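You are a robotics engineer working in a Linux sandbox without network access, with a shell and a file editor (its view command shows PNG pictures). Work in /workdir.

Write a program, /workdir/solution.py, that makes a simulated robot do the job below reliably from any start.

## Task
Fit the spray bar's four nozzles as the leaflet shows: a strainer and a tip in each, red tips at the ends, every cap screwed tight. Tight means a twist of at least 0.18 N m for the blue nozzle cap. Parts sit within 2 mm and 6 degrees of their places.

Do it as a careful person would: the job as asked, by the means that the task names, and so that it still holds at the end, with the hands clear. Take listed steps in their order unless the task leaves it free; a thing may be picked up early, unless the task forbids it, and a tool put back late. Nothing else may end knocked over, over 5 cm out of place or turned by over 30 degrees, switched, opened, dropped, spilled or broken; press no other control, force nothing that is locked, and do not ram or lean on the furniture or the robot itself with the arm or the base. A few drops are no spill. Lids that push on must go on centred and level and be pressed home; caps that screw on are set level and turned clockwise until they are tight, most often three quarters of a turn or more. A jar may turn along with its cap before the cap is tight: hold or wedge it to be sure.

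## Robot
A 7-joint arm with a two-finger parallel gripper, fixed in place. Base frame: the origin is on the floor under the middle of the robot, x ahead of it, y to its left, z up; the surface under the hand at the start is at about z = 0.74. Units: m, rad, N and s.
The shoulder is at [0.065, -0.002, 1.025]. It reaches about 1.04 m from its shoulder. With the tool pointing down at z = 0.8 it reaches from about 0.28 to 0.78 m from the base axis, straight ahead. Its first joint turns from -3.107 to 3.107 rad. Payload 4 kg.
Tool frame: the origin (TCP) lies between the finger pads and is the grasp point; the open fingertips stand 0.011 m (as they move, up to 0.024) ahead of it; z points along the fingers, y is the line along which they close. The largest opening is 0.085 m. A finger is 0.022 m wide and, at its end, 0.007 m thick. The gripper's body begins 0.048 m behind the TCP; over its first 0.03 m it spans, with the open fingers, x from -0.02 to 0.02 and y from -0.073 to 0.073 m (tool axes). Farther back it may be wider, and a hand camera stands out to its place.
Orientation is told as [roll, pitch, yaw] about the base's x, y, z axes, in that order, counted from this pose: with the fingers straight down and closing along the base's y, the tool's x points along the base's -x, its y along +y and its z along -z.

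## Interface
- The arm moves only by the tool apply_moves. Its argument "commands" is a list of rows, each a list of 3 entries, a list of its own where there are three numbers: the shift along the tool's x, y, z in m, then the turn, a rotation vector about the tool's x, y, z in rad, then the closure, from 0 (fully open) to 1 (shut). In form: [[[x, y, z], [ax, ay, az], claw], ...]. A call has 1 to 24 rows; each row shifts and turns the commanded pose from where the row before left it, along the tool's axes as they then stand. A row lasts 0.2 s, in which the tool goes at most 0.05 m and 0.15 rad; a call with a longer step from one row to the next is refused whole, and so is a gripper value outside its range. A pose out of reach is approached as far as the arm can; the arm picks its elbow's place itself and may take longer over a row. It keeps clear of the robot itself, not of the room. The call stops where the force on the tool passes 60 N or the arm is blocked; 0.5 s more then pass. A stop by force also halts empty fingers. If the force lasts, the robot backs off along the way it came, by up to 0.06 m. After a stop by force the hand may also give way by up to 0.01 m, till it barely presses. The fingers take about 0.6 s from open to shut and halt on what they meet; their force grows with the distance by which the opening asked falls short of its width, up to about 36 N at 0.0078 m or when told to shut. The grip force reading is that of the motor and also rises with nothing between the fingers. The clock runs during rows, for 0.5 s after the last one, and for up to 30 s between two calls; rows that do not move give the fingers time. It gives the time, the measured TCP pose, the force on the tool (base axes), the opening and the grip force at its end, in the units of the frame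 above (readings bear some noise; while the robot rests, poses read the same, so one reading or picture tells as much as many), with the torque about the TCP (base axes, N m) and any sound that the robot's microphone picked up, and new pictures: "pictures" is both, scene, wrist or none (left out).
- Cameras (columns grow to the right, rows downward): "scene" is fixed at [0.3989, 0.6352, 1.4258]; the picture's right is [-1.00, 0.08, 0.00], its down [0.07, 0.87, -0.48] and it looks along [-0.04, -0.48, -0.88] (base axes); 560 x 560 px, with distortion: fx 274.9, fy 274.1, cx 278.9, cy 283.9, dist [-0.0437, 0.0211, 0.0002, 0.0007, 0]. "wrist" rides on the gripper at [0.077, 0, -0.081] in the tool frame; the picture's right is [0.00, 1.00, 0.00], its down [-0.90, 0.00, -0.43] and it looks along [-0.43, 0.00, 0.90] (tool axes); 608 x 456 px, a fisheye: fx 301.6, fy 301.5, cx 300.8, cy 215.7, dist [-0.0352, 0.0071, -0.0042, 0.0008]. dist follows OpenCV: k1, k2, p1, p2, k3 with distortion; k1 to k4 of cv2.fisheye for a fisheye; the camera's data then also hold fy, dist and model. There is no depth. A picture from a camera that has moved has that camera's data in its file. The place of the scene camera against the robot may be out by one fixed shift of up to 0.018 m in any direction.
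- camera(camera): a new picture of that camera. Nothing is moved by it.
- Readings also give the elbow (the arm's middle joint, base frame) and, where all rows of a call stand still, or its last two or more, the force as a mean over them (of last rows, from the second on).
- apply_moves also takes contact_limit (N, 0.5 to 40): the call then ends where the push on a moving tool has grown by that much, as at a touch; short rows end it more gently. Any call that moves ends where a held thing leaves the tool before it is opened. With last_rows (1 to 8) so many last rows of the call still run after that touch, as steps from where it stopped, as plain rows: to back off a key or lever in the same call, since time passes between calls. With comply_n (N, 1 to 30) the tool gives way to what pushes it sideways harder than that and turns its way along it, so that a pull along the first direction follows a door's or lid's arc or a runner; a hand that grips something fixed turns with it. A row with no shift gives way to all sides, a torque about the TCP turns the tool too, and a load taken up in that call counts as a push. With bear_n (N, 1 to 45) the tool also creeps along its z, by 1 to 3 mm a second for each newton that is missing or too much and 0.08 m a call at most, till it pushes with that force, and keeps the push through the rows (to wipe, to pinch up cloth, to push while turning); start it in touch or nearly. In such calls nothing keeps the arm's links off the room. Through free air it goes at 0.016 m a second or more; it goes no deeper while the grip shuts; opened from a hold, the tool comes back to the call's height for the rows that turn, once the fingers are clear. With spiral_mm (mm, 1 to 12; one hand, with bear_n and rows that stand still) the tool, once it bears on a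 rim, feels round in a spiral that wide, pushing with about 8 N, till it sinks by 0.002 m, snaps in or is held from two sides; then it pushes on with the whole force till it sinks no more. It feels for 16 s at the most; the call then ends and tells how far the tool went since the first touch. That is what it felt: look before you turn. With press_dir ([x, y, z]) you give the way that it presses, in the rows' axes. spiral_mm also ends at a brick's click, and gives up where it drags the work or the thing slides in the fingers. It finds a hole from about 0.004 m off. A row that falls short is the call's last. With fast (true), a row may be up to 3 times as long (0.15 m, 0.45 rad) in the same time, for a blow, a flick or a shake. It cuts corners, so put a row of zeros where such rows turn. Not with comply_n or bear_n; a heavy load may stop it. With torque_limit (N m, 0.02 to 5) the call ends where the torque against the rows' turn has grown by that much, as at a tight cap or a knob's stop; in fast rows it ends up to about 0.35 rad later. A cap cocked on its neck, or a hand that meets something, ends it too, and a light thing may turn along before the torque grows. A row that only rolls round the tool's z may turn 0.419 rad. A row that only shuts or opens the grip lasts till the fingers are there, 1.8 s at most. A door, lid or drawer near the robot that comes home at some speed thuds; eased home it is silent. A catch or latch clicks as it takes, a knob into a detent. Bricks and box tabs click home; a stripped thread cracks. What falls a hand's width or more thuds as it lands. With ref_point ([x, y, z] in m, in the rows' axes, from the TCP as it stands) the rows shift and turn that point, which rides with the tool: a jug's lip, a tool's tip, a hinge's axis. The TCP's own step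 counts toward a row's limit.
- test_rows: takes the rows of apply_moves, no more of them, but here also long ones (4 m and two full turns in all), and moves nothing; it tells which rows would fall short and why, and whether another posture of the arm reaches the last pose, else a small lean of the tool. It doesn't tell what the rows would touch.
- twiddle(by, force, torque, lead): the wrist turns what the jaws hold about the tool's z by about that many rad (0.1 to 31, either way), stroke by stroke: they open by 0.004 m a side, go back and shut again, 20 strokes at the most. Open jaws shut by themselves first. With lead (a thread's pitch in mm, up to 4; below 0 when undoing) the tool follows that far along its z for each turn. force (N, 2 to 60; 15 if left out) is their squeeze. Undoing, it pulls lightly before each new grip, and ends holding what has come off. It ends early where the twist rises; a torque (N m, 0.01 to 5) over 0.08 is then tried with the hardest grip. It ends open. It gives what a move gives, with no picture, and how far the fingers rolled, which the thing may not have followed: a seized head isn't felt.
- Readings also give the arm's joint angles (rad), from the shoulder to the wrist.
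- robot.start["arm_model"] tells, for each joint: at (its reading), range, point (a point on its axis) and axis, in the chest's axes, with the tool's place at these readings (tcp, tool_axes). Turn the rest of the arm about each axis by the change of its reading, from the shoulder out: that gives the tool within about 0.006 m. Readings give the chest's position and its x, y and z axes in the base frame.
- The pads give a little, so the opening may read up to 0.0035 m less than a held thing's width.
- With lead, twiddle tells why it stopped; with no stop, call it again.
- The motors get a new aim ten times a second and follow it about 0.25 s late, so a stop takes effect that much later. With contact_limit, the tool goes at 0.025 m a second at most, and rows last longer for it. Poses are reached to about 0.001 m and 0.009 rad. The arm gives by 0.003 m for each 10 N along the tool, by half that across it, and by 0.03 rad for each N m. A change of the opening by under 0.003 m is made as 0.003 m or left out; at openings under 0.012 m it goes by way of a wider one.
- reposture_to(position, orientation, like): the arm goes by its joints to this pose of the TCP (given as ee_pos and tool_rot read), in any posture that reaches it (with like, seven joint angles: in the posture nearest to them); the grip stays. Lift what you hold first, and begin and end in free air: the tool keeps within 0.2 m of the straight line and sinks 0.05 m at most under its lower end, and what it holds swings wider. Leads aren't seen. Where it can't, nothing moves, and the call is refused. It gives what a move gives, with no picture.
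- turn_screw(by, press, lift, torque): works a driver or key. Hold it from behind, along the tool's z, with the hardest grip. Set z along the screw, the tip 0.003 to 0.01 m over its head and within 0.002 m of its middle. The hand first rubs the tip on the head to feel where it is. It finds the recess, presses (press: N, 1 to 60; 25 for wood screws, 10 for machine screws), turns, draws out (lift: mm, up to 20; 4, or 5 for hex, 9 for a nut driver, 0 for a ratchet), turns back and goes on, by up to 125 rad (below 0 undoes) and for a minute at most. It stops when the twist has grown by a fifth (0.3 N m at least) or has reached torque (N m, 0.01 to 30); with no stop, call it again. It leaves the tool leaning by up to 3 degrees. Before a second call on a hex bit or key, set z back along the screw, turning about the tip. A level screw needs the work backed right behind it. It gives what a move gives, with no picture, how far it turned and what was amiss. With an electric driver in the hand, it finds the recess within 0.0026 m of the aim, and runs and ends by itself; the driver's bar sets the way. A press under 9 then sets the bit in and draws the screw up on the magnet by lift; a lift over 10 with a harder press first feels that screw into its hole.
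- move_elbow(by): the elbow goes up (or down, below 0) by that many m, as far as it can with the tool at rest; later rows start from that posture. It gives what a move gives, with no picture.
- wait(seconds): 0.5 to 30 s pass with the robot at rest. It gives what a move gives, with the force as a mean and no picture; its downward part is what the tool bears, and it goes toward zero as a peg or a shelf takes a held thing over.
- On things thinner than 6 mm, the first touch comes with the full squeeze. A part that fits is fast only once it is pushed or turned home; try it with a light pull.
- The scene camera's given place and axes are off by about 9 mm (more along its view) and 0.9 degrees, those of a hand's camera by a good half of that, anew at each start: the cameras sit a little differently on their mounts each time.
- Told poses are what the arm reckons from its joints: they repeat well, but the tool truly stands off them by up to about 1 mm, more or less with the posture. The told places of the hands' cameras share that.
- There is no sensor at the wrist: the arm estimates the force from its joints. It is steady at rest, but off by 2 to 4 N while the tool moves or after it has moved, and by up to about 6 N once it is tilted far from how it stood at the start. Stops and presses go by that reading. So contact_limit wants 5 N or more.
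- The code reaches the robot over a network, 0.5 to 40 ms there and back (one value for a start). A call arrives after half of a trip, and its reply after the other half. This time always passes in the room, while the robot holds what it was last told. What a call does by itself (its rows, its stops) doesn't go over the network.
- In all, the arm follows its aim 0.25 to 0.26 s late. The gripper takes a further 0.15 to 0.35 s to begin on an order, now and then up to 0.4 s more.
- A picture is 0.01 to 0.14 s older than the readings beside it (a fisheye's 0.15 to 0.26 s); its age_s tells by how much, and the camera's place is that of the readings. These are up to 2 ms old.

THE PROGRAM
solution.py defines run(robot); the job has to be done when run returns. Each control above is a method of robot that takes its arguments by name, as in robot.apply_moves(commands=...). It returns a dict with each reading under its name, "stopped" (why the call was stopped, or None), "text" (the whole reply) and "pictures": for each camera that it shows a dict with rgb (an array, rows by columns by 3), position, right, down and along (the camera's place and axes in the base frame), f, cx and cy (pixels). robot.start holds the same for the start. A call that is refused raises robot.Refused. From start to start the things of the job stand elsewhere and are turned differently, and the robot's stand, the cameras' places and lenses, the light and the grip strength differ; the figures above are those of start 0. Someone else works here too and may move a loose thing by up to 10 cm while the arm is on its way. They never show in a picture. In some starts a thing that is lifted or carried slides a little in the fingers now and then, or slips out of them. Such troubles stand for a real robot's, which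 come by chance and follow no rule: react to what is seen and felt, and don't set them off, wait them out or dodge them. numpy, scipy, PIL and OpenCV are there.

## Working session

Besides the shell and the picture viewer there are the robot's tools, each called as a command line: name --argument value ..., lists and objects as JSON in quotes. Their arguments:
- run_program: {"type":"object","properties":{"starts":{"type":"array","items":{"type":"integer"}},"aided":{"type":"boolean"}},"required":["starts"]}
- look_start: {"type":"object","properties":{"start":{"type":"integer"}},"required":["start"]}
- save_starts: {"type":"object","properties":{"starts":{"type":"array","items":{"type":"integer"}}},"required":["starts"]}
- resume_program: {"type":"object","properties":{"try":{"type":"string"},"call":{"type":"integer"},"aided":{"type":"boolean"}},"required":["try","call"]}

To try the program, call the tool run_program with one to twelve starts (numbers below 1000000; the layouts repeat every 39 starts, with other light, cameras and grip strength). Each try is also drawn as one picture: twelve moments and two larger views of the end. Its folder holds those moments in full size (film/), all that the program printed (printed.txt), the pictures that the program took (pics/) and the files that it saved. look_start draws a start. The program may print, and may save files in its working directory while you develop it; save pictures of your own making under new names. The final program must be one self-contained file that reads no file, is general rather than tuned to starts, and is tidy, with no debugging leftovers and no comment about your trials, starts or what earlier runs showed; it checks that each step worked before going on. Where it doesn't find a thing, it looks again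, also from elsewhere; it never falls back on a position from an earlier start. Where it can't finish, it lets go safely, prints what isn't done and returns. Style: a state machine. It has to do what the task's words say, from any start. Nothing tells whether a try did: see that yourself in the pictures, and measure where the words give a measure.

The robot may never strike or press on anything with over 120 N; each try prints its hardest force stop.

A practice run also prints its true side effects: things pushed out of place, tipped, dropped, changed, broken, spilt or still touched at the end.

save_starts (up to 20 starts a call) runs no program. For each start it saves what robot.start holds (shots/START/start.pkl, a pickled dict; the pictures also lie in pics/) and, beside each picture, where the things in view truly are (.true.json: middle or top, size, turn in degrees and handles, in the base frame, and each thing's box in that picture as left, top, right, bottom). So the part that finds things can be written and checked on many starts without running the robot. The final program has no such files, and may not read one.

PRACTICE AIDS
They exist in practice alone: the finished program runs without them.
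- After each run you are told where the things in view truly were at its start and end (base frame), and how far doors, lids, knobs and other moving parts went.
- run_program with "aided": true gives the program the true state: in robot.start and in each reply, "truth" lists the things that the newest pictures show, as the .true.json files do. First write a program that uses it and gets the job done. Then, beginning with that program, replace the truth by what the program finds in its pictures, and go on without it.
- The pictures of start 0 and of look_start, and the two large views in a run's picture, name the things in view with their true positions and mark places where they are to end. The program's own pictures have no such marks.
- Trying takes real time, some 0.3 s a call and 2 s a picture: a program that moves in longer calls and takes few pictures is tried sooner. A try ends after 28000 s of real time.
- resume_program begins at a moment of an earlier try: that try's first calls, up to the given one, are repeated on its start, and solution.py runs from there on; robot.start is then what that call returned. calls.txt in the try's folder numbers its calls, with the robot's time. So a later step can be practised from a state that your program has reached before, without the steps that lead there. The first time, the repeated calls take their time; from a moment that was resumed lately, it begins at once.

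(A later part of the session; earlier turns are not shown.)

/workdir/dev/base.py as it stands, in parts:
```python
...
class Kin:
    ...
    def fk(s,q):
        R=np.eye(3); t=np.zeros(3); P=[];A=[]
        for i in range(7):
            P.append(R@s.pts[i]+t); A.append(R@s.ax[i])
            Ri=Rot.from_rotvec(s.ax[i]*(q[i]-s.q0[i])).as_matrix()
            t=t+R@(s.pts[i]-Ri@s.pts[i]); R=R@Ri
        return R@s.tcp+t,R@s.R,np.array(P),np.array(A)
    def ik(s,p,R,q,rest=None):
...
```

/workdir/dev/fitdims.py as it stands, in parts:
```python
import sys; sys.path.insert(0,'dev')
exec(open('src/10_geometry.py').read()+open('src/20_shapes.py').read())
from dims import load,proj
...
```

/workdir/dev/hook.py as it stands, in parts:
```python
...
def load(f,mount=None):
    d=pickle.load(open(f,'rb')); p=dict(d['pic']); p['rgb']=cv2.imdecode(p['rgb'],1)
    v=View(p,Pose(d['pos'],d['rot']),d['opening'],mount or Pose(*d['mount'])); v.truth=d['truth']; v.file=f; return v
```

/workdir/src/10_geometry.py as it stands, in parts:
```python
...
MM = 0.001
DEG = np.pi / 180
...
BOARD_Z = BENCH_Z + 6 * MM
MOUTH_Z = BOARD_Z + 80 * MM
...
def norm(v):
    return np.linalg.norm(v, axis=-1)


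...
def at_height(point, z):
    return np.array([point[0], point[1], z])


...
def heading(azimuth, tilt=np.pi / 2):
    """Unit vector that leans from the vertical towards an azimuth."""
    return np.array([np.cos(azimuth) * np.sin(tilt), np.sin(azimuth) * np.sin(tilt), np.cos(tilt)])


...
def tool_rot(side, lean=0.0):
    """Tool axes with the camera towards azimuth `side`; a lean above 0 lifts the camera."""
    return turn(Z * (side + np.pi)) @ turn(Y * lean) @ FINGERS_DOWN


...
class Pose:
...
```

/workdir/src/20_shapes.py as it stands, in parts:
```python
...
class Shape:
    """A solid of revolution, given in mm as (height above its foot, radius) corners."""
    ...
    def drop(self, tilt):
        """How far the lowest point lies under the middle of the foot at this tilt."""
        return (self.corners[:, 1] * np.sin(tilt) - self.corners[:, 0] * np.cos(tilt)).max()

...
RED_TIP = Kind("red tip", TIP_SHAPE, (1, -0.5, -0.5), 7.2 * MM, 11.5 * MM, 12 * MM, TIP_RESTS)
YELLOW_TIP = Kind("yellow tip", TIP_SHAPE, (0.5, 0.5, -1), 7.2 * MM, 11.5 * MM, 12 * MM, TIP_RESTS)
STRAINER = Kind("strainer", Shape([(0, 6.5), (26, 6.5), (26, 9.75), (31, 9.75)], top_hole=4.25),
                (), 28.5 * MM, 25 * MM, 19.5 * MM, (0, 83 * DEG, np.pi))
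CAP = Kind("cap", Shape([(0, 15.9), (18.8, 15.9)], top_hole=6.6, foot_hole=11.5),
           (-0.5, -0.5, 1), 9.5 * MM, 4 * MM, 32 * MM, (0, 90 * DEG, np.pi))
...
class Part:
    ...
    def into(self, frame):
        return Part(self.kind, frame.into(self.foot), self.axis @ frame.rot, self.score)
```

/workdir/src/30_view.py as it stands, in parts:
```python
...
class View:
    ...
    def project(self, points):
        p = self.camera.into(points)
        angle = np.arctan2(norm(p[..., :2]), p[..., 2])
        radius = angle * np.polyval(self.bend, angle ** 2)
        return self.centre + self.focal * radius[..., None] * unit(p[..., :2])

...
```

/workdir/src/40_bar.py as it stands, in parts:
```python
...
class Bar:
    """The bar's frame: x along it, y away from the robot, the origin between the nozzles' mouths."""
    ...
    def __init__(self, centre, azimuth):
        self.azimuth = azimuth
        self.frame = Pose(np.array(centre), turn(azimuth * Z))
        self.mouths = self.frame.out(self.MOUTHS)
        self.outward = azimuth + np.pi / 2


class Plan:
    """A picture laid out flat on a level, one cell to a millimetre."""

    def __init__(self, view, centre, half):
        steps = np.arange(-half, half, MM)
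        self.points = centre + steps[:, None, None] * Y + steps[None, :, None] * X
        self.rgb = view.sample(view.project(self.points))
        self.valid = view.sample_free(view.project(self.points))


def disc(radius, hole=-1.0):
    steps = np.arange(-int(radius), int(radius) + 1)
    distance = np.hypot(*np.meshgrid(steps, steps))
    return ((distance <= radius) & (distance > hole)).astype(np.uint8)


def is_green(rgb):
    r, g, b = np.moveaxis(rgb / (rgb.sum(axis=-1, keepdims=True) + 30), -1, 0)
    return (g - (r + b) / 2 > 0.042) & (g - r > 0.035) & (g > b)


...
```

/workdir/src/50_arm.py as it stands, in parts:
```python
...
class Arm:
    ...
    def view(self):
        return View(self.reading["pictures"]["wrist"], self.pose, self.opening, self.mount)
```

```bash
cd /workdir; cat > dev/ld.py <<'E'
import sys,glob,os,importlib.util
sys.path.insert(0,'/workdir')
src=''.join(open(f).read() for f in sorted(glob.glob('/workdir/src/*.py')))+open('/workdir/dev/hook.py').read()
open('/workdir/dev/_all.py','w').write(src)
from _all import *
import _all
def cal(run):
    d=pickle.load(open(run+'/cal.pkl','rb')); return Pose(*d['mount']),Bar(*d['bar'])
def bgr(v): return v.rgb[:,:,::-1].clip(0,255).astype(np.uint8)
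def sheet(ims,cols,out='dev/v/a.png'):
    ims=list(ims)
    while len(ims)%cols: ims.append(ims[0]*0)
    cv2.imwrite(out,np.vstack([np.hstack(ims[i:i+cols]) for i in range(0,len(ims),cols)]))
E
python - <<'E'
import sys; sys.path.insert(0,'dev')
from ld import *
ims=[]
for s in (5,29,13):
    for f in sorted(glob.glob(f'runs/010_start{s}/v*survey.pkl')): v=load(f); ims.append(bgr(v))
sheet(ims,3)
print(v.truth)
E
```

```text
[{'name': 'grey spray bar', 'centre': [0.5, 0.461, 0.786], 'size': [0.379, 0.08, 0.08], 'yaw': -44.0, 'tilt': 0, 'foot_top_z': [0.746, 0.826]}, {'name': 'nozzle strainer', 'centre': [0.231, 0.616, 0.761], 'size': [0.02, 0.02, 0.031], 'yaw': -44.0, 'tilt': 0, 'foot_top_z': [0.746, 0.777]}, {'name': 'red spray tip', 'centre': [0.339, 0.364, 0.757], 'size': [0.02, 0.02, 0.023], 'yaw': -143.0, 'tilt': 0, 'foot_top_z': [0.746, 0.769]}, {'name': 'nozzle strainer', 'centre': [0.247, 0.68, 0.761], 'size': [0.02, 0.02, 0.031], 'yaw': -51.0, 'tilt': 0, 'foot_top_z': [0.746, 0.777]}, {'name': 'yellow spray tip', 'centre': [0.346, 0.282, 0.748], 'size': [0.02, 0.02, 0.023], 'yaw': 151.0, 'tilt': 107, 'foot_top_z': [0.732, 0.765]}, {'name': 'nozzle strainer', 'centre': [0.316, 0.521, 0.761], 'size': [0.02, 0.02, 0.031], 'yaw': -168.0, 'tilt': 0, 'foot_top_z': [0.746, 0.777]}, {'name': 'yellow spray tip', 'centre': [0.453, 0.192, 0.748], 'size': [0.02, 0.02, 0.023], 'yaw': -19.0, 'tilt': 107, 'foot_top_z': [0.732, 0.765]}, {'name': 'nozzle strainer', 'centre': [0.316, 0.625, 0.761], 'size': [0.02, 0.02, 0.031], 'yaw': -44.0, 'tilt': 0, 'foot_top_z': [0.746, 0.777]}, {'name': 'red spray tip', 'centre': [0.394, 0.396, 0.759], 'size': [0.02, 0.02, 0.023], 'yaw': -44.0, 'tilt': 0, 'foot_top_z': [0.748, 0.771]}, {'name': 'blue nozzle cap', 'centre': [0.579, 0.26, 0.755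], 'size': [0.032, 0.032, 0.019], 'yaw': 100.0, 'tilt': 0, 'foot_top_z': [0.746, 0.765]}, {'name': 'blue nozzle cap', 'centre': [0.63, 0.21, 0.755], 'size': [0.032, 0.032, 0.019], 'yaw': -83.0, 'tilt': 0, 'foot_top_z': [0.746, 0.765]}, {'name': 'blue nozzle cap', 'centre': [0.678, 0.286, 0.755], 'size': [0.032, 0.032, 0.019], 'yaw': -45.0, 'tilt': 0, 'foot_top_z': [0.746, 0.765]}, {'name': 'blue nozzle cap', 'centre': [0.748, 0.255, 0.755], 'size': [0.032, 0.032, 0.019], 'yaw': -139.0, 'tilt': 0, 'foot_top_z': [0.746, 0.765]}, {'name': 'spray bar kit board', 'centre': [0.461, 0.422, 0.749], 'size': [0.7, 0.3, 0.018], 'yaw': -44.0, 'tilt': 0, 'foot_top_z': [0.74, 0.758]}]
```

View /workdir/dev/v/a.png

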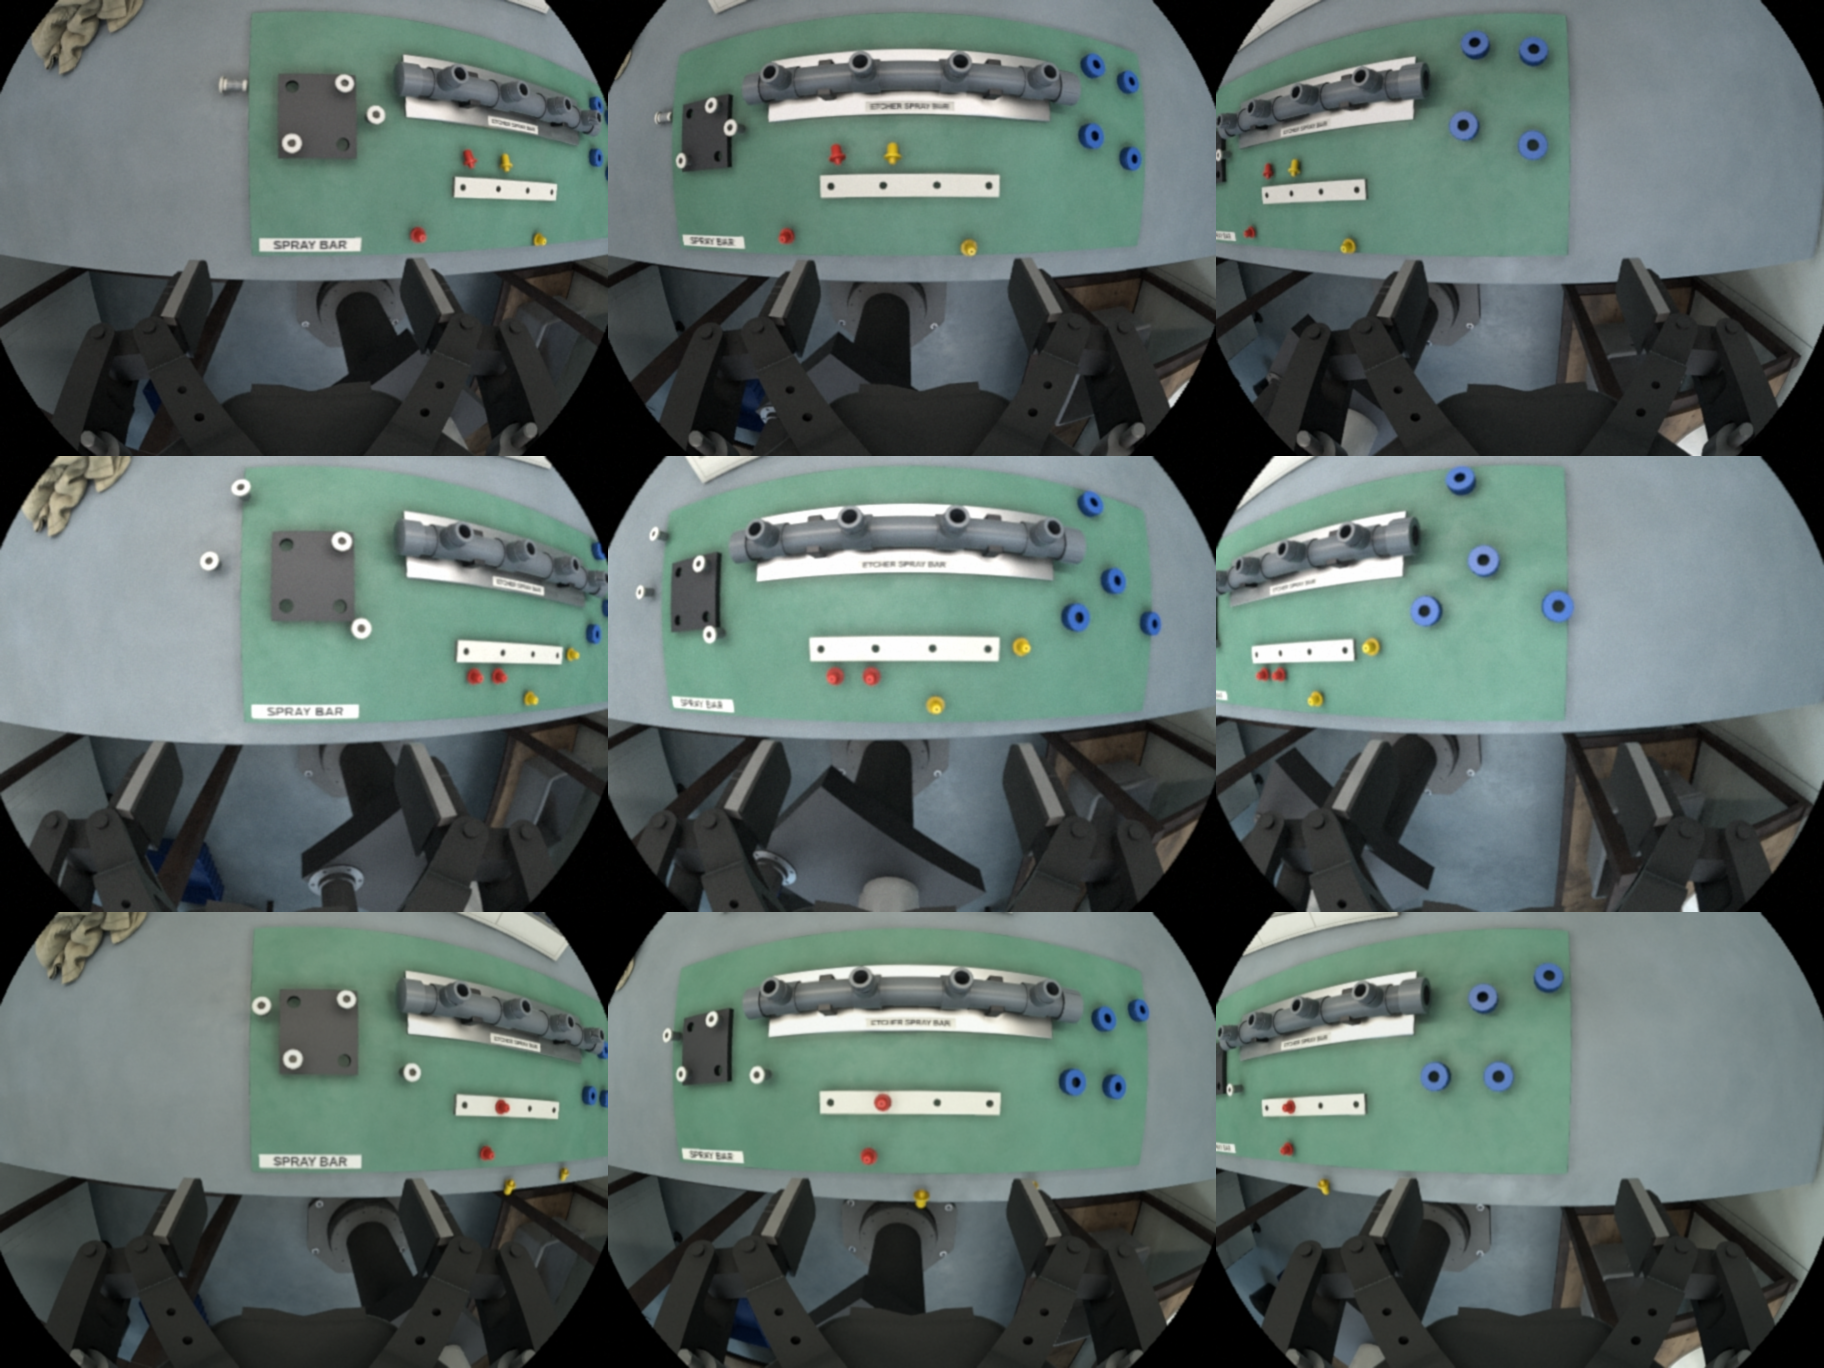

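```bash
cd /workdir; python - <<'E'
import sys; sys.path.insert(0,'dev')
from ld import *
ims=[]
for s,i in ((5,11),(5,5),(13,5),(29,11),(29,6),(13,0)):
    for t in 'AB':
        f=glob.glob(f'runs/010_start{s}/v*_{t}{i}.pkl')[0]; v=load(f); ims.append(cv2.resize(bgr(v),None,fx=.75,fy=.75,interpolation=cv2.INTER_AREA))
sheet(ims,4)
E
```

```text
(no output)
```

View /workdir/dev/v/a.png

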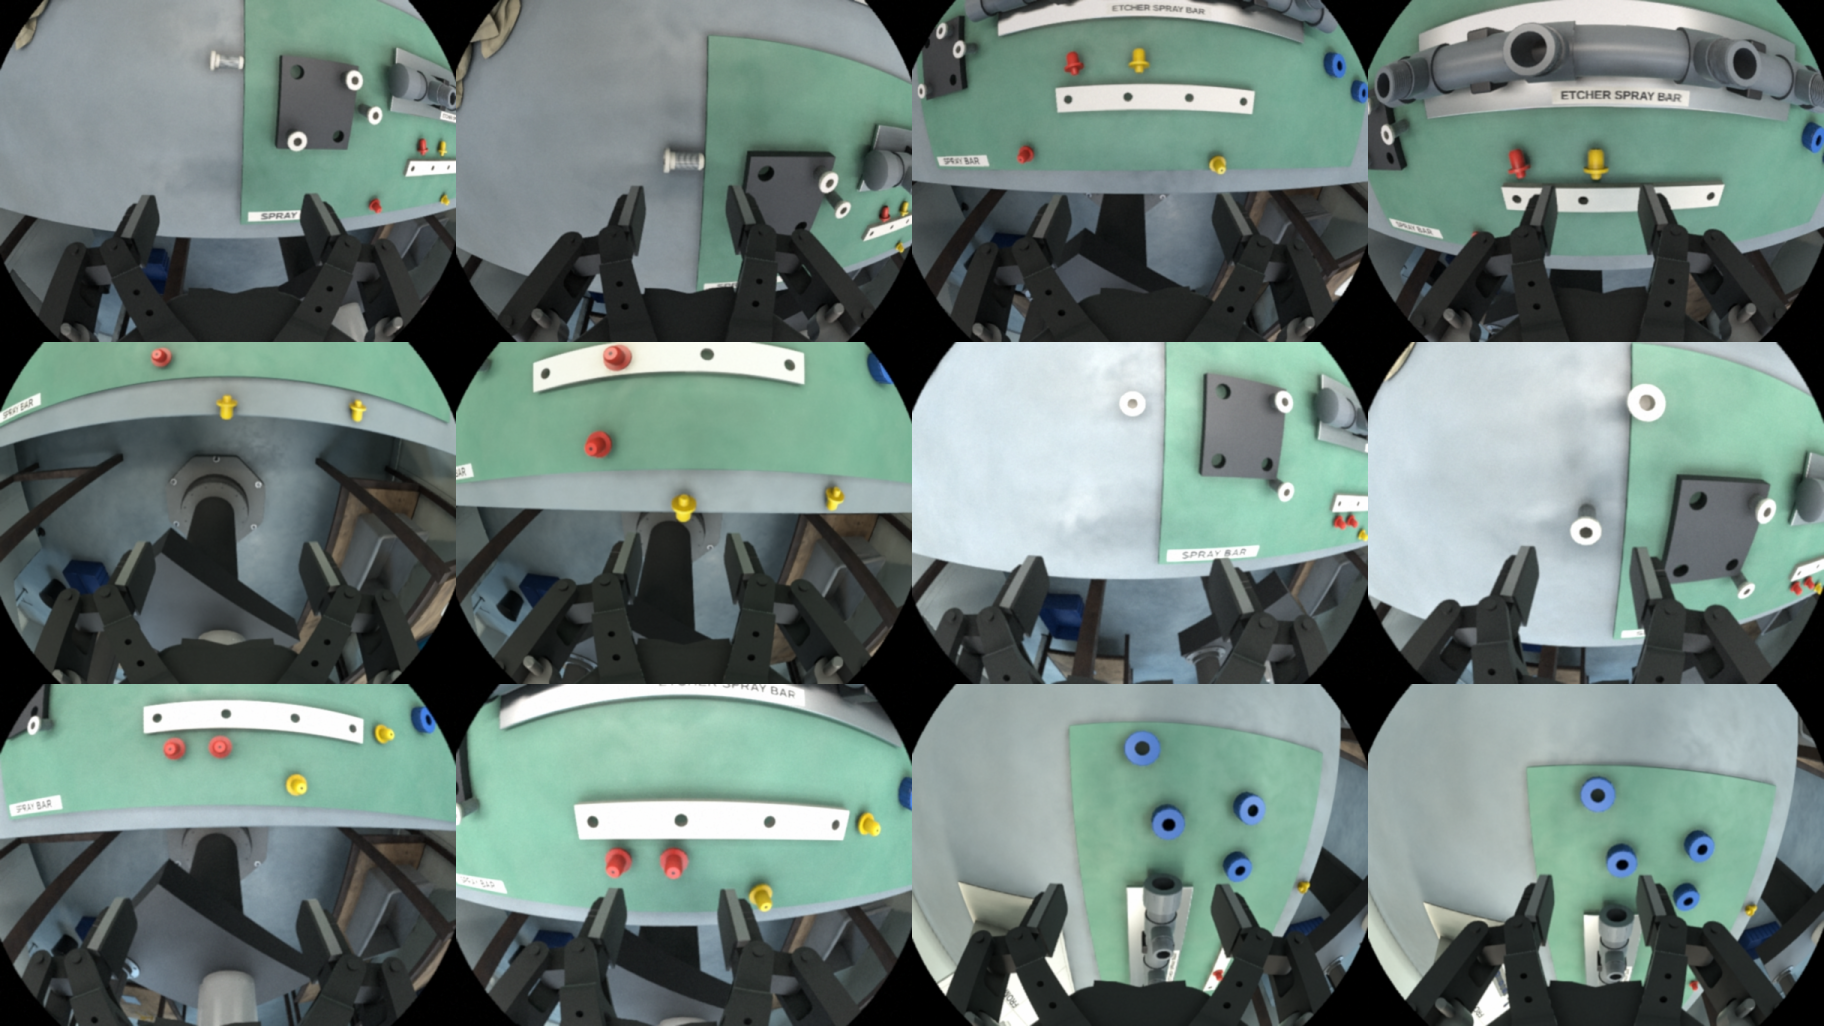

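```bash
cd /workdir; python - <<'E'
import sys; sys.path.insert(0,'dev')
from ld import *
import base
for t in 'AB':
    v=load(glob.glob(f'runs/010_start13/v*_{t}0.pkl')[0]); print(v.tool.pos*1000,v.tool.rot[:,2])
for s in (0,5,13,19,28):
    d=pickle.load(open(f'shots/{s}/start.pkl','rb')); print(d['chest position'],np.round(d['arm_model']['point'],3).tolist()[:2])
K=base.Kin(d)
print(np.round(K.fk(np.zeros(7))[2],3),np.round(K.fk(np.zeros(7))[3],2),K.fk(np.zeros(7))[:2])
for z in (.77,.85,.92):
  for lean in (-45,-30,-15,0,10,20,30,45,55):
    out=[]
    for b in (10,40,70):
        ok=[]
        for r in np.arange(.2,1.0,.01):
            p=at_height(r*heading(b*DEG),z); q,e=K.ik(p,tool_rot(b*DEG,lean*DEG),[b*DEG,.6,0,1.3,0,1.2,0])
            if e<1e-3: ok.append(r)
        out.append('%.2f-%.2f'%(min(ok),max(ok)) if ok else '-')
    print(z,lean,out)
E
```

```text
[693.2 308.9 880.3] [ 0. -0. -1.]
[724.  277.9 879.9] [ 0.01  0.   -1.  ]
[-0.0, -0.0003, 1.0247] [[0.06, 0.0, -0.128], [0.065, -0.002, 0.0]]
[0.0001, 0.0001, 1.0248] [[0.06, 0.0, -0.128], [0.064, 0.003, 0.0]]
[0.0002, -0.0, 1.0249] [[0.06, 0.0, -0.128], [0.062, -0.005, 0.0]]
[-0.0001, -0.0, 1.0248] [[0.06, 0.0, -0.128], [0.057, -0.004, 0.0]]
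[0.0001, 0.0, 1.0247] [[0.06, 0.0, -0.128], [0.065, -0.002, 0.0]]
[[ 0.06  0.    0.9 ]
 [ 0.06 -0.01  1.02]
 [ 0.06 -0.01  1.24]
 [ 0.06 -0.01  1.45]
 [ 0.06  0.    1.65]
 [ 0.06  0.    1.76]
 [ 0.06  0.    1.93]] [[ 0.  0.  1.]
 [-0.  1.  0.]
 [ 0. -0. -1.]
 [-0.  1. -0.]
 [ 0. -0. -1.]
 [-0.  1. -0.]
 [ 0. -0. -1.]] (array([0.06, 0.  , 2.07]), array([[-1.,  0., -0.],
       [-0., -1.,  0.],
       [-0.,  0.,  1.]]))
0.77 -45 ['0.20-0.55', '0.20-0.54', '0.20-0.51']
0.77 -30 ['0.20-0.63', '0.20-0.62', '0.20-0.59']
0.77 -15 ['0.22-0.71', '0.21-0.69', '0.20-0.67']
0.77 0 ['0.30-0.79', '0.28-0.77', '0.26-0.75']
0.77 10 ['0.36-0.84', '0.34-0.83', '0.31-0.80']
0.77 20 ['0.41-0.89', '0.39-0.88', '0.36-0.85']
0.77 30 ['0.46-0.94', '0.45-0.93', '0.42-0.90']
0.77 45 ['0.52-0.99', '0.51-0.99', '0.48-0.97']
0.77 55 ['0.55-0.99', '0.53-0.99', '0.50-0.99']
0.85 -45 ['0.20-0.53', '0.20-0.52', '0.20-0.49']
0.85 -30 ['0.20-0.62', '0.20-0.61', '0.20-0.58']
0.85 -15 ['0.20-0.70', '0.20-0.68', '0.20-0.66']
0.85 0 ['0.27-0.78', '0.25-0.76', '0.22-0.74']
0.85 10 ['0.32-0.83', '0.31-0.82', '0.28-0.79']
0.85 20 ['0.38-0.89', '0.37-0.87', '0.34-0.85']
0.85 30 ['0.44-0.94', '0.43-0.92', '0.40-0.90']
0.85 45 ['0.52-0.99', '0.51-0.99', '0.48-0.97']
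0.85 55 ['0.56-0.99', '0.54-0.99', '0.52-0.99']
0.92 -45 ['0.20-0.50', '0.20-0.48', '0.20-0.46']
0.92 -30 ['0.20-0.59', '0.20-0.58', '0.20-0.55']
0.92 -15 ['0.20-0.68', '0.20-0.67', '0.20-0.64']
0.92 0 ['0.20-0.76', '0.20-0.75', '0.20-0.72']
0.92 10 ['0.25-0.82', '0.24-0.80', '0.20-0.77']
0.92 20 ['0.33-0.87', '0.31-0.86', '0.28-0.83']
0.92 30 ['0.40-0.93', '0.38-0.91', '0.35-0.88']
0.92 45 ['0.50-0.99', '0.48-0.98', '0.45-0.96']
0.92 55 ['0.55-0.99', '0.53-0.99', '0.50-0.99']
```

```bash
cd /workdir; python - <<'E'
import pickle,json,numpy as np
for s in range(39):
    T={}
    for c in ['scene','wrist']:
        for t in json.load(open(f'shots/{s}/pics/000_{c}.true.json'))['things']: T[(t['name'],tuple(t['centre']))]=t
    bar=[t for t in T.values() if 'grey' in t['name']][0]; y=np.radians(bar['yaw']); S=np.array([.06,0])
    N=np.array(bar['centre'][:2])+np.outer([-.135,-.045,.045,.135],[np.cos(y),np.sin(y)])
    f=lambda n:np.sort([np.linalg.norm(t['centre'][:2]-S) for t in T.values() if n in t['name']])
    print(s,'noz',np.linalg.norm(N-S,axis=1).round(2),'str',f('strainer').round(2),'tip',f('tip').round(2),'cap',f('nozzle cap').round(2))
E
```

```text
0 noz [0.55 0.55 0.57 0.61] str [0.43 0.5  0.55 0.56] tip [0.36 0.37 0.39 0.41] cap [0.62 0.64 0.67 0.76]
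1 noz [0.54 0.55 0.58 0.62] str [0.5  0.54 0.55 0.59] tip [0.36 0.39 0.44 0.45] cap [0.62 0.66 0.69 0.73]
2 noz [0.55 0.54 0.54 0.57] str [0.49 0.53 0.56 0.57] tip [0.31 0.32 0.39 0.43] cap [0.54 0.57 0.65 0.71]
3 noz [0.52 0.49 0.49 0.5 ] str [0.44 0.49 0.55 0.62] tip [0.32 0.34 0.36 0.37] cap [0.44 0.51 0.55 0.62]
4 noz [0.54 0.54 0.55 0.57] str [0.54 0.59] tip [0.34 0.34 0.4  0.41] cap [0.52 0.65 0.68 0.7 ]
5 noz [0.59 0.58 0.59 0.61] str [0.57 0.57 0.61 0.67] tip [0.41 0.42 0.5  0.5 ] cap [0.6  0.61 0.69 0.71]
6 noz [0.49 0.49 0.5  0.53] str [0.41 0.44 0.49 0.57] tip [0.3  0.32 0.32 0.33] cap [0.53 0.56 0.62 0.68]
7 noz [0.56 0.54 0.53 0.54] str [0.55 0.59 0.6  0.67] tip [0.37 0.38 0.39 0.44] cap [0.52 0.54 0.58 0.64]
8 noz [0.56 0.54 0.54 0.55] str [0.49 0.54 0.6  0.63] tip [0.32 0.36 0.38 0.39] cap [0.49 0.55 0.62 0.67]
9 noz [0.59 0.59 0.59 0.61] str [0.54 0.59 0.62 0.72] tip [0.37 0.43 0.44 0.49] cap [0.58 0.62 0.66 0.67]
10 noz [0.55 0.54 0.55 0.58] str [0.5  0.55 0.57 0.65] tip [0.38 0.43 0.44 0.46] cap [0.55 0.59 0.61 0.71]
11 noz [0.55 0.54 0.55 0.57] str [0.51 0.57 0.57 0.61] tip [0.33 0.38 0.41 0.46] cap [0.52 0.58 0.6  0.64]
12 noz [0.52 0.53 0.56 0.6 ] str [0.43 0.47 0.52 0.57] tip [0.37 0.39 0.41 0.44] cap [0.57 0.62 0.66 0.75]
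13 noz [0.65 0.64 0.64 0.65] str [0.58 0.64 0.68 0.71] tip [0.4  0.44 0.46 0.52] cap [0.58 0.61 0.68 0.73]
14 noz [0.54 0.55 0.58 0.62] str [0.47 0.52 0.53 0.57] tip [0.34 0.37 0.43 0.48] cap [0.58 0.67 0.71 0.76]
15 noz [0.59 0.59 0.61 0.64] str [0.51 0.53 0.59 0.69] tip [0.41 0.43 0.47 0.48] cap [0.6  0.68 0.7  0.76]
16 noz [0.58 0.59 0.61 0.65] str [0.5  0.51 0.54 0.58] tip [0.4  0.43 0.46 0.51] cap [0.63 0.66 0.75 0.76]
17 noz [0.6  0.59 0.61 0.63] str [0.52 0.58 0.6  0.63] tip [0.42 0.43 0.43 0.45] cap [0.57 0.68 0.69 0.74]
18 noz [0.55 0.54 0.54 0.56] str [0.52 0.57 0.6  0.69] tip [0.36 0.39 0.47] cap [0.57 0.57 0.63 0.68]
19 noz [0.59 0.6  0.63 0.66] str [0.49 0.53 0.56 0.63] tip [0.39 0.42 0.45 0.54] cap [0.62 0.7  0.72 0.79]
20 noz [0.61 0.59 0.59 0.6 ] str [0.53 0.61 0.64 0.65] tip [0.4  0.4  0.42 0.42] cap [0.56 0.63 0.71 0.73]
21 noz [0.6  0.58 0.58 0.58] str [0.58 0.61 0.63 0.66] tip [0.4  0.42 0.42 0.5 ] cap [0.52 0.54 0.63 0.68]
22 noz [0.55 0.54 0.54 0.56] str [0.51 0.57 0.6  0.67] tip [0.37 0.38 0.39 0.42] cap [0.55 0.61 0.62 0.7 ]
23 noz [0.54 0.54 0.55 0.57] str [0.48 0.52 0.56 0.62] tip [0.33 0.39 0.4  0.4 ] cap [0.55 0.59 0.67 0.68]
24 noz [0.5  0.49 0.5  0.52] str [0.45 0.53 0.54 0.55] tip [0.25 0.32 0.37 0.37] cap [0.51 0.56 0.62 0.65]
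25 noz [0.55 0.53 0.53 0.54] str [0.5  0.57 0.58 0.6 ] tip [0.33 0.33 0.34 0.41] cap [0.51 0.55 0.63 0.68]
26 noz [0.58 0.57 0.58 0.61] str [0.55 0.57 0.61 0.64] tip [0.37 0.44 0.44 0.51] cap [0.56 0.62 0.7  0.71]
27 noz [0.53 0.53 0.53 0.56] str [0.48 0.51 0.52 0.66] tip [0.36 0.39 0.39 0.41] cap [0.5  0.59 0.59 0.67]
28 noz [0.63 0.63 0.64 0.66] str [0.6  0.64 0.65 0.68] tip [0.44 0.46 0.47 0.47] cap [0.65 0.68 0.72 0.79]
29 noz [0.53 0.52 0.53 0.55] str [0.47 0.56 0.61 0.66] tip [0.35 0.37 0.38 0.43] cap [0.5  0.57 0.57 0.65]
30 noz [0.54 0.54 0.55 0.57] str [0.5  0.56 0.56 0.58] tip [0.35 0.38 0.42 0.43] cap [0.57 0.57 0.66 0.72]
31 noz [0.51 0.5  0.5  0.51] str [0.43 0.54 0.55 0.59] tip [0.27 0.32 0.33 0.34] cap [0.48 0.49 0.55 0.61]
32 noz [0.55 0.54 0.55 0.58] str [0.5  0.53 0.56 0.62] tip [0.38 0.4  0.43 0.47] cap [0.57 0.59 0.63 0.68]
33 noz [0.53 0.54 0.57 0.61] str [0.47 0.53 0.56 0.6 ] tip [0.36 0.37 0.43 0.44] cap [0.57 0.63 0.72 0.74]
34 noz [0.61 0.59 0.59 0.6 ] str [0.58 0.61 0.64 0.72] tip [0.41 0.41 0.43 0.45] cap [0.53 0.59 0.64 0.69]
35 noz [0.56 0.55 0.55 0.56] str [0.51 0.53 0.59 0.68] tip [0.36 0.37 0.38 0.39] cap [0.51 0.54 0.59 0.65]
36 noz [0.64 0.61 0.59 0.59] str [0.64 0.69 0.69 0.76] tip [0.4  0.44 0.47 0.53] cap [0.51 0.6  0.63 0.7 ]
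37 noz [0.59 0.57 0.56 0.57] str [0.55 0.56 0.62 0.63] tip [0.37 0.4  0.41 0.48] cap [0.58 0.64 0.66 0.73]
38 noz [0.5  0.5  0.51 0.54] str [0.43 0.48 0.49 0.6 ] tip [0.26 0.33 0.36 0.43] cap [0.55 0.6  0.62 0.7 ]
```

```bash
cd /workdir; python - <<'E'
import sys; sys.path.insert(0,'dev')
from ld import *
ims=[]
for s,i in ((5,11),(5,8),(29,11),(5,5),(13,5),(29,6),(13,1),(29,0)):
    for t in 'AB':
        f=glob.glob(f'runs/010_start{s}/v*_{t}{i}.pkl')[0]; v=load(f)
        c=v.tool.pos+(.077*v.tool.rot[:,0] if t=='A' else 0); c[2]=.757
        m=v.project(c).astype(int); im=bgr(v)[m[1]-45:m[1]+45,m[0]-45:m[0]+45]
        ims.append(cv2.resize(im,None,fx=4.5,fy=4.5,interpolation=cv2.INTER_CUBIC))
sheet(ims,4)
E
```

```text
(no output)
```

View /workdir/dev/v/a.png

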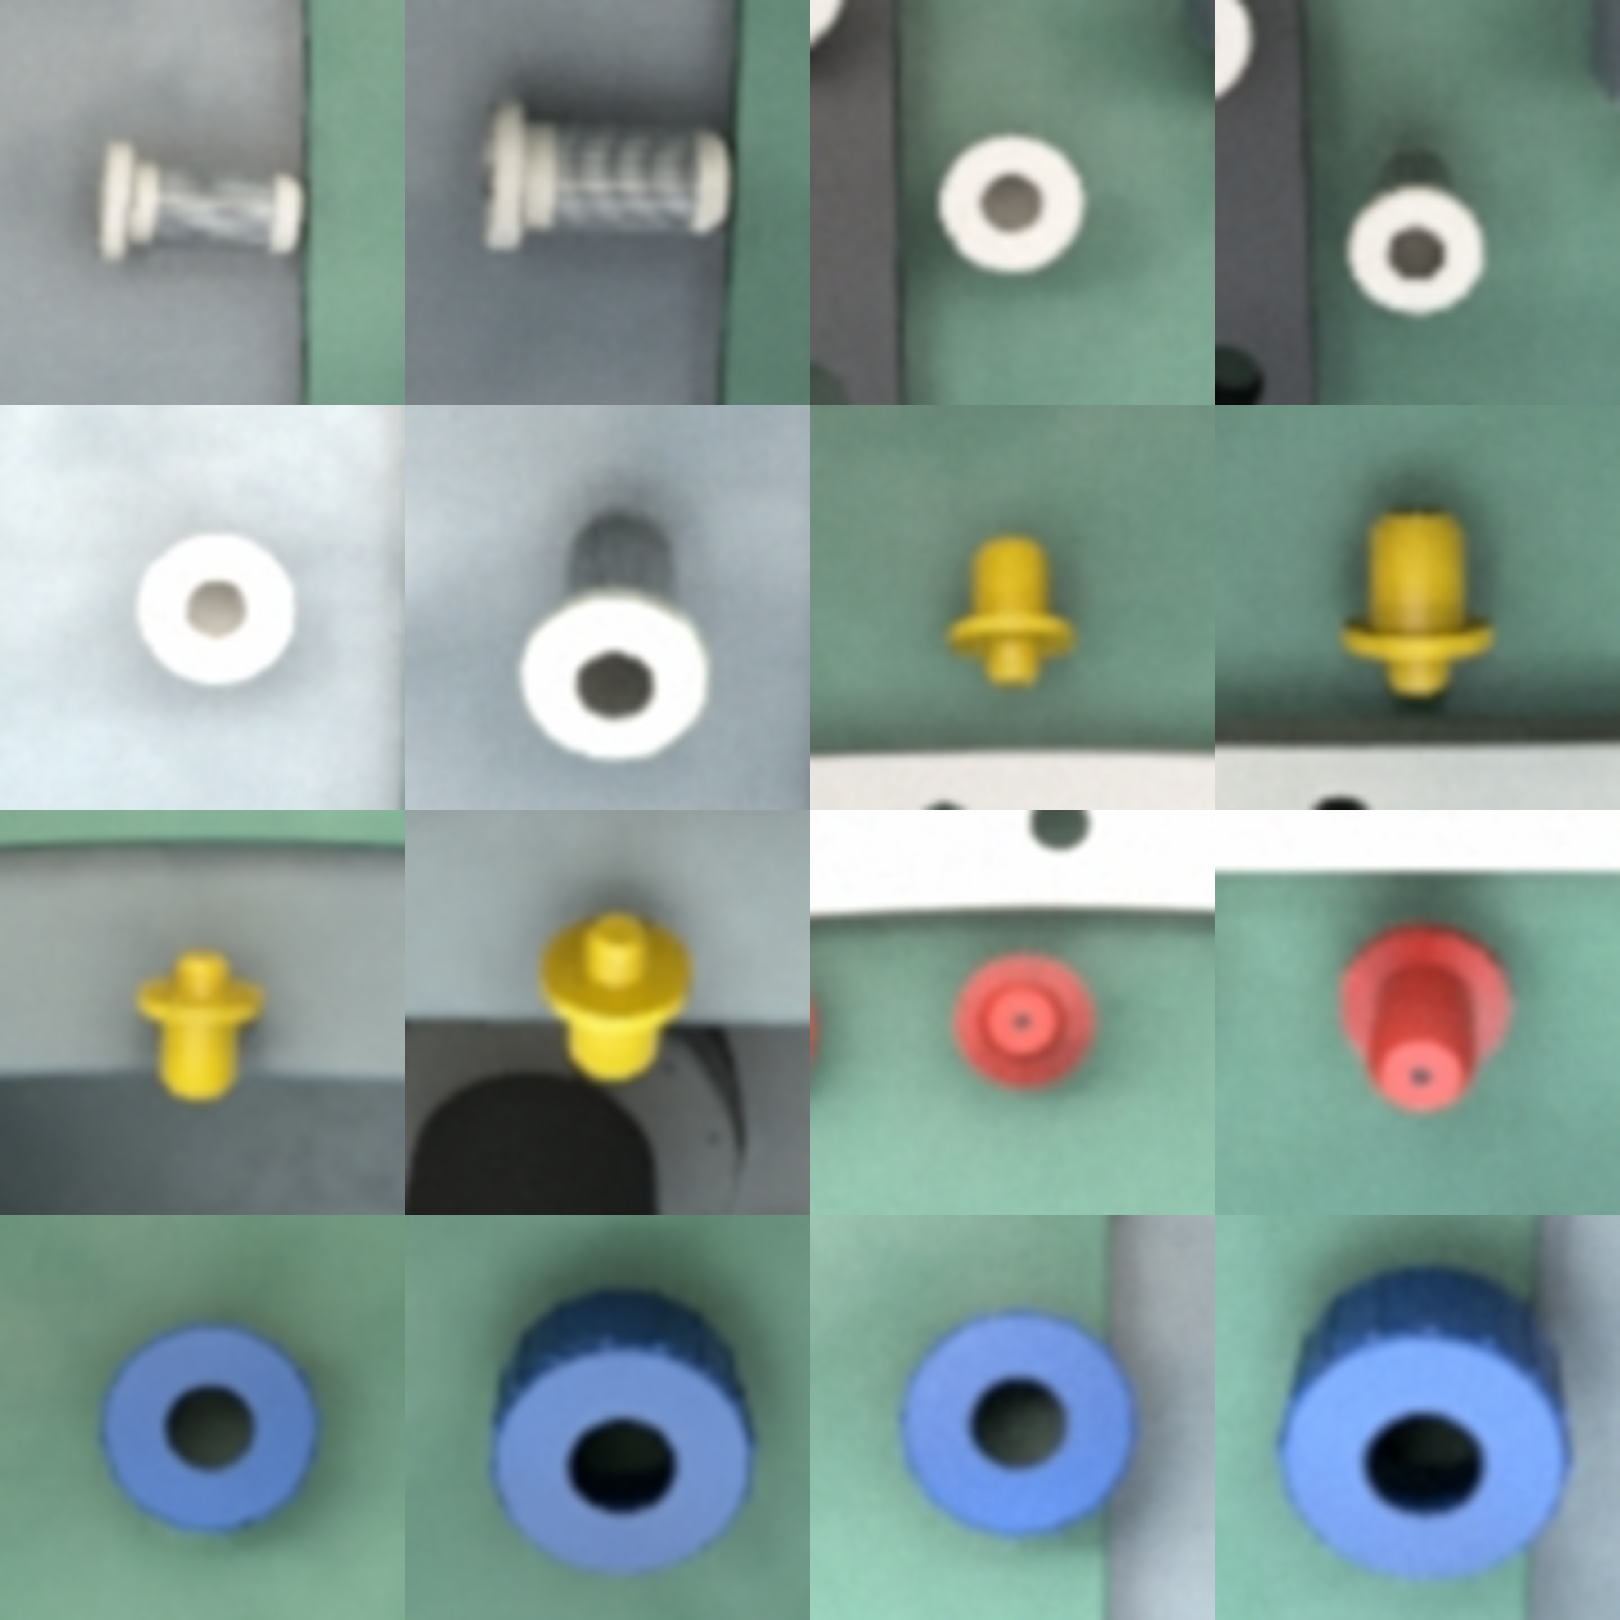

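```bash
cd /workdir; python - <<'E'
s=open('src/20_shapes.py').read()
s=s.replace('Shape([(0, 6.5), (26, 6.5), (26, 9.75), (31, 9.75)], top_hole=4.25)','Shape([(0, 5), (1.5, 6.4), (27.3, 6.4), (27.3, 9.75), (31, 9.75)], top_hole=4.25)')
s=s.replace('(), 28.5 * MM, 25 * MM','(), 29 * MM, 25 * MM')
open('src/20_shapes.py','w').write(s)
s=open('src/40_bar.py').read()
s=s.replace('''        self.outward = azimuth + np.pi / 2
''','''        self.outward = azimuth + np.pi / 2

    def height(self, points):
        """The height of the bar, with whatever its nozzles hold, over these points."""
        along, across, _ = np.moveaxis(np.abs(self.frame.into(points)), -1, 0) / MM
        from_nozzle = np.hypot(np.abs(along - 90) - 45, across)
        return np.select([from_nozzle < 16, (along < 193) & (across < 22), (along < 152) & (across < 42)],
                         [MOUTH_Z + 22 * MM, MOUTH_Z - 23 * MM, BOARD_Z + 5 * MM], 0)

    def hides(self, point, eye):
        """Whether the line of sight to a point meets the bar."""
        heights = np.linspace(BOARD_Z + 15 * MM, MOUTH_Z + 22 * MM, 30)
        line = point + np.outer((heights - point[2]) / (eye[2] - point[2]), eye - point)
        return (self.height(line) >= heights).any()
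''')
open('src/40_bar.py','w').write(s)
E
cat > src/42_parts.py <<'E'


# ---------------------------------------------------------------- loose parts

def shows_colour(kind, rgb):
    """Where a picture has the colour of a tip or a cap."""
    shares = rgb / (rgb.sum(axis=-1, keepdims=True) + 30)
    tints = {other: shares @ np.array(other.tint, np.float32) for other in (RED_TIP, YELLOW_TIP, CAP)}
    return (tints[kind] > 0.13) & (tints[kind] >= np.maximum.reduce(list(tints.values())))


def patches(plan, mask, least, widest):
    """The middles of the patches with this area (mm²) at least and this width (mm) at most."""
    count, labels, stats, _ = cv2.connectedComponentsWithStats((mask & plan.valid).astype(np.uint8))
    return [plan.points[labels == label].mean(axis=0) for label in range(1, count)
            if stats[label, cv2.CC_STAT_AREA] >= least and stats[label, 2:4].max() <= widest]


def white_spots(view, plan):
    """Where strainers may stand or lie: white rings, and small white patches."""
    grey = np.clip(plan.rgb.min(axis=2), 0, 255).astype(np.uint8)
    around = cv2.medianBlur(grey, 61).astype(np.float32)
    white = (grey > around + np.minimum(0.2 * around, 0.45 * (255 - around))) & ~is_green(plan.rgb)
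    joined = cv2.morphologyEx(white.astype(np.uint8), cv2.MORPH_CLOSE, disc(3)) > 0
    return patches(plan, joined, 25, 45)


def spot_parts(view, bar):
    """Where a picture seems to show loose parts: a list of (kind, point)."""
    plan = Plan(view, at_height(view.eye, BOARD_Z + 12 * MM), 1.2 * (view.eye[2] - BOARD_Z))
    spots = [(kind, point) for kind in (RED_TIP, YELLOW_TIP, CAP)
             for point in patches(plan, shows_colour(kind, plan.rgb), 100, 90)]
    spots += [(STRAINER, point) for point in white_spots(view, plan)]
    return [(kind, point) for kind, point in spots if not bar.hides(point, view.eye)]


def guesses(kind, point, eye):
    """The ways in which a part that is seen towards a point may rest."""
    for tilt in kind.rests:
        for azimuth in np.arange(0, 360, 30 if np.sin(tilt) > 0.1 else 360) * DEG:
            axis = heading(azimuth, tilt)
            for seen in kind.seen_at:
                z = BOARD_Z - 2 * MM + kind.shape.drop(tilt) + seen * axis[2]
                yield Part(kind, eye + (point - eye) * (z - eye[2]) / (point[2] - eye[2]) - seen * axis, axis)
E
python - <<'E'
import sys,time; sys.path.insert(0,'dev')
from ld import *
ims=[]
col={RED_TIP:(255,255,0),YELLOW_TIP:(255,0,0),CAP:(0,255,255),STRAINER:(255,0,255)}
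for s in (5,29,13):
    mount,bar=cal(f'runs/010_start{s}')
    for f in sorted(glob.glob(f'runs/010_start{s}/v*survey.pkl'))[:2]+glob.glob(f'runs/010_start{s}/v*A11.pkl'):
        v=load(f); im=bgr(v).copy(); t=time.time()
        for k,p in spot_parts(v,bar): cv2.circle(im,v.project(p).round().astype(int).tolist(),9,col[k],1)
        print(time.time()-t); ims.append(im[:330])
sheet(ims,3)
E
```

```text
0.40461015701293945
0.3538041114807129
0.13997364044189453
0.28953051567077637
0.3227217197418213
0.137681245803833
0.34775757789611816
0.35761189460754395
0.13860583305358887
```

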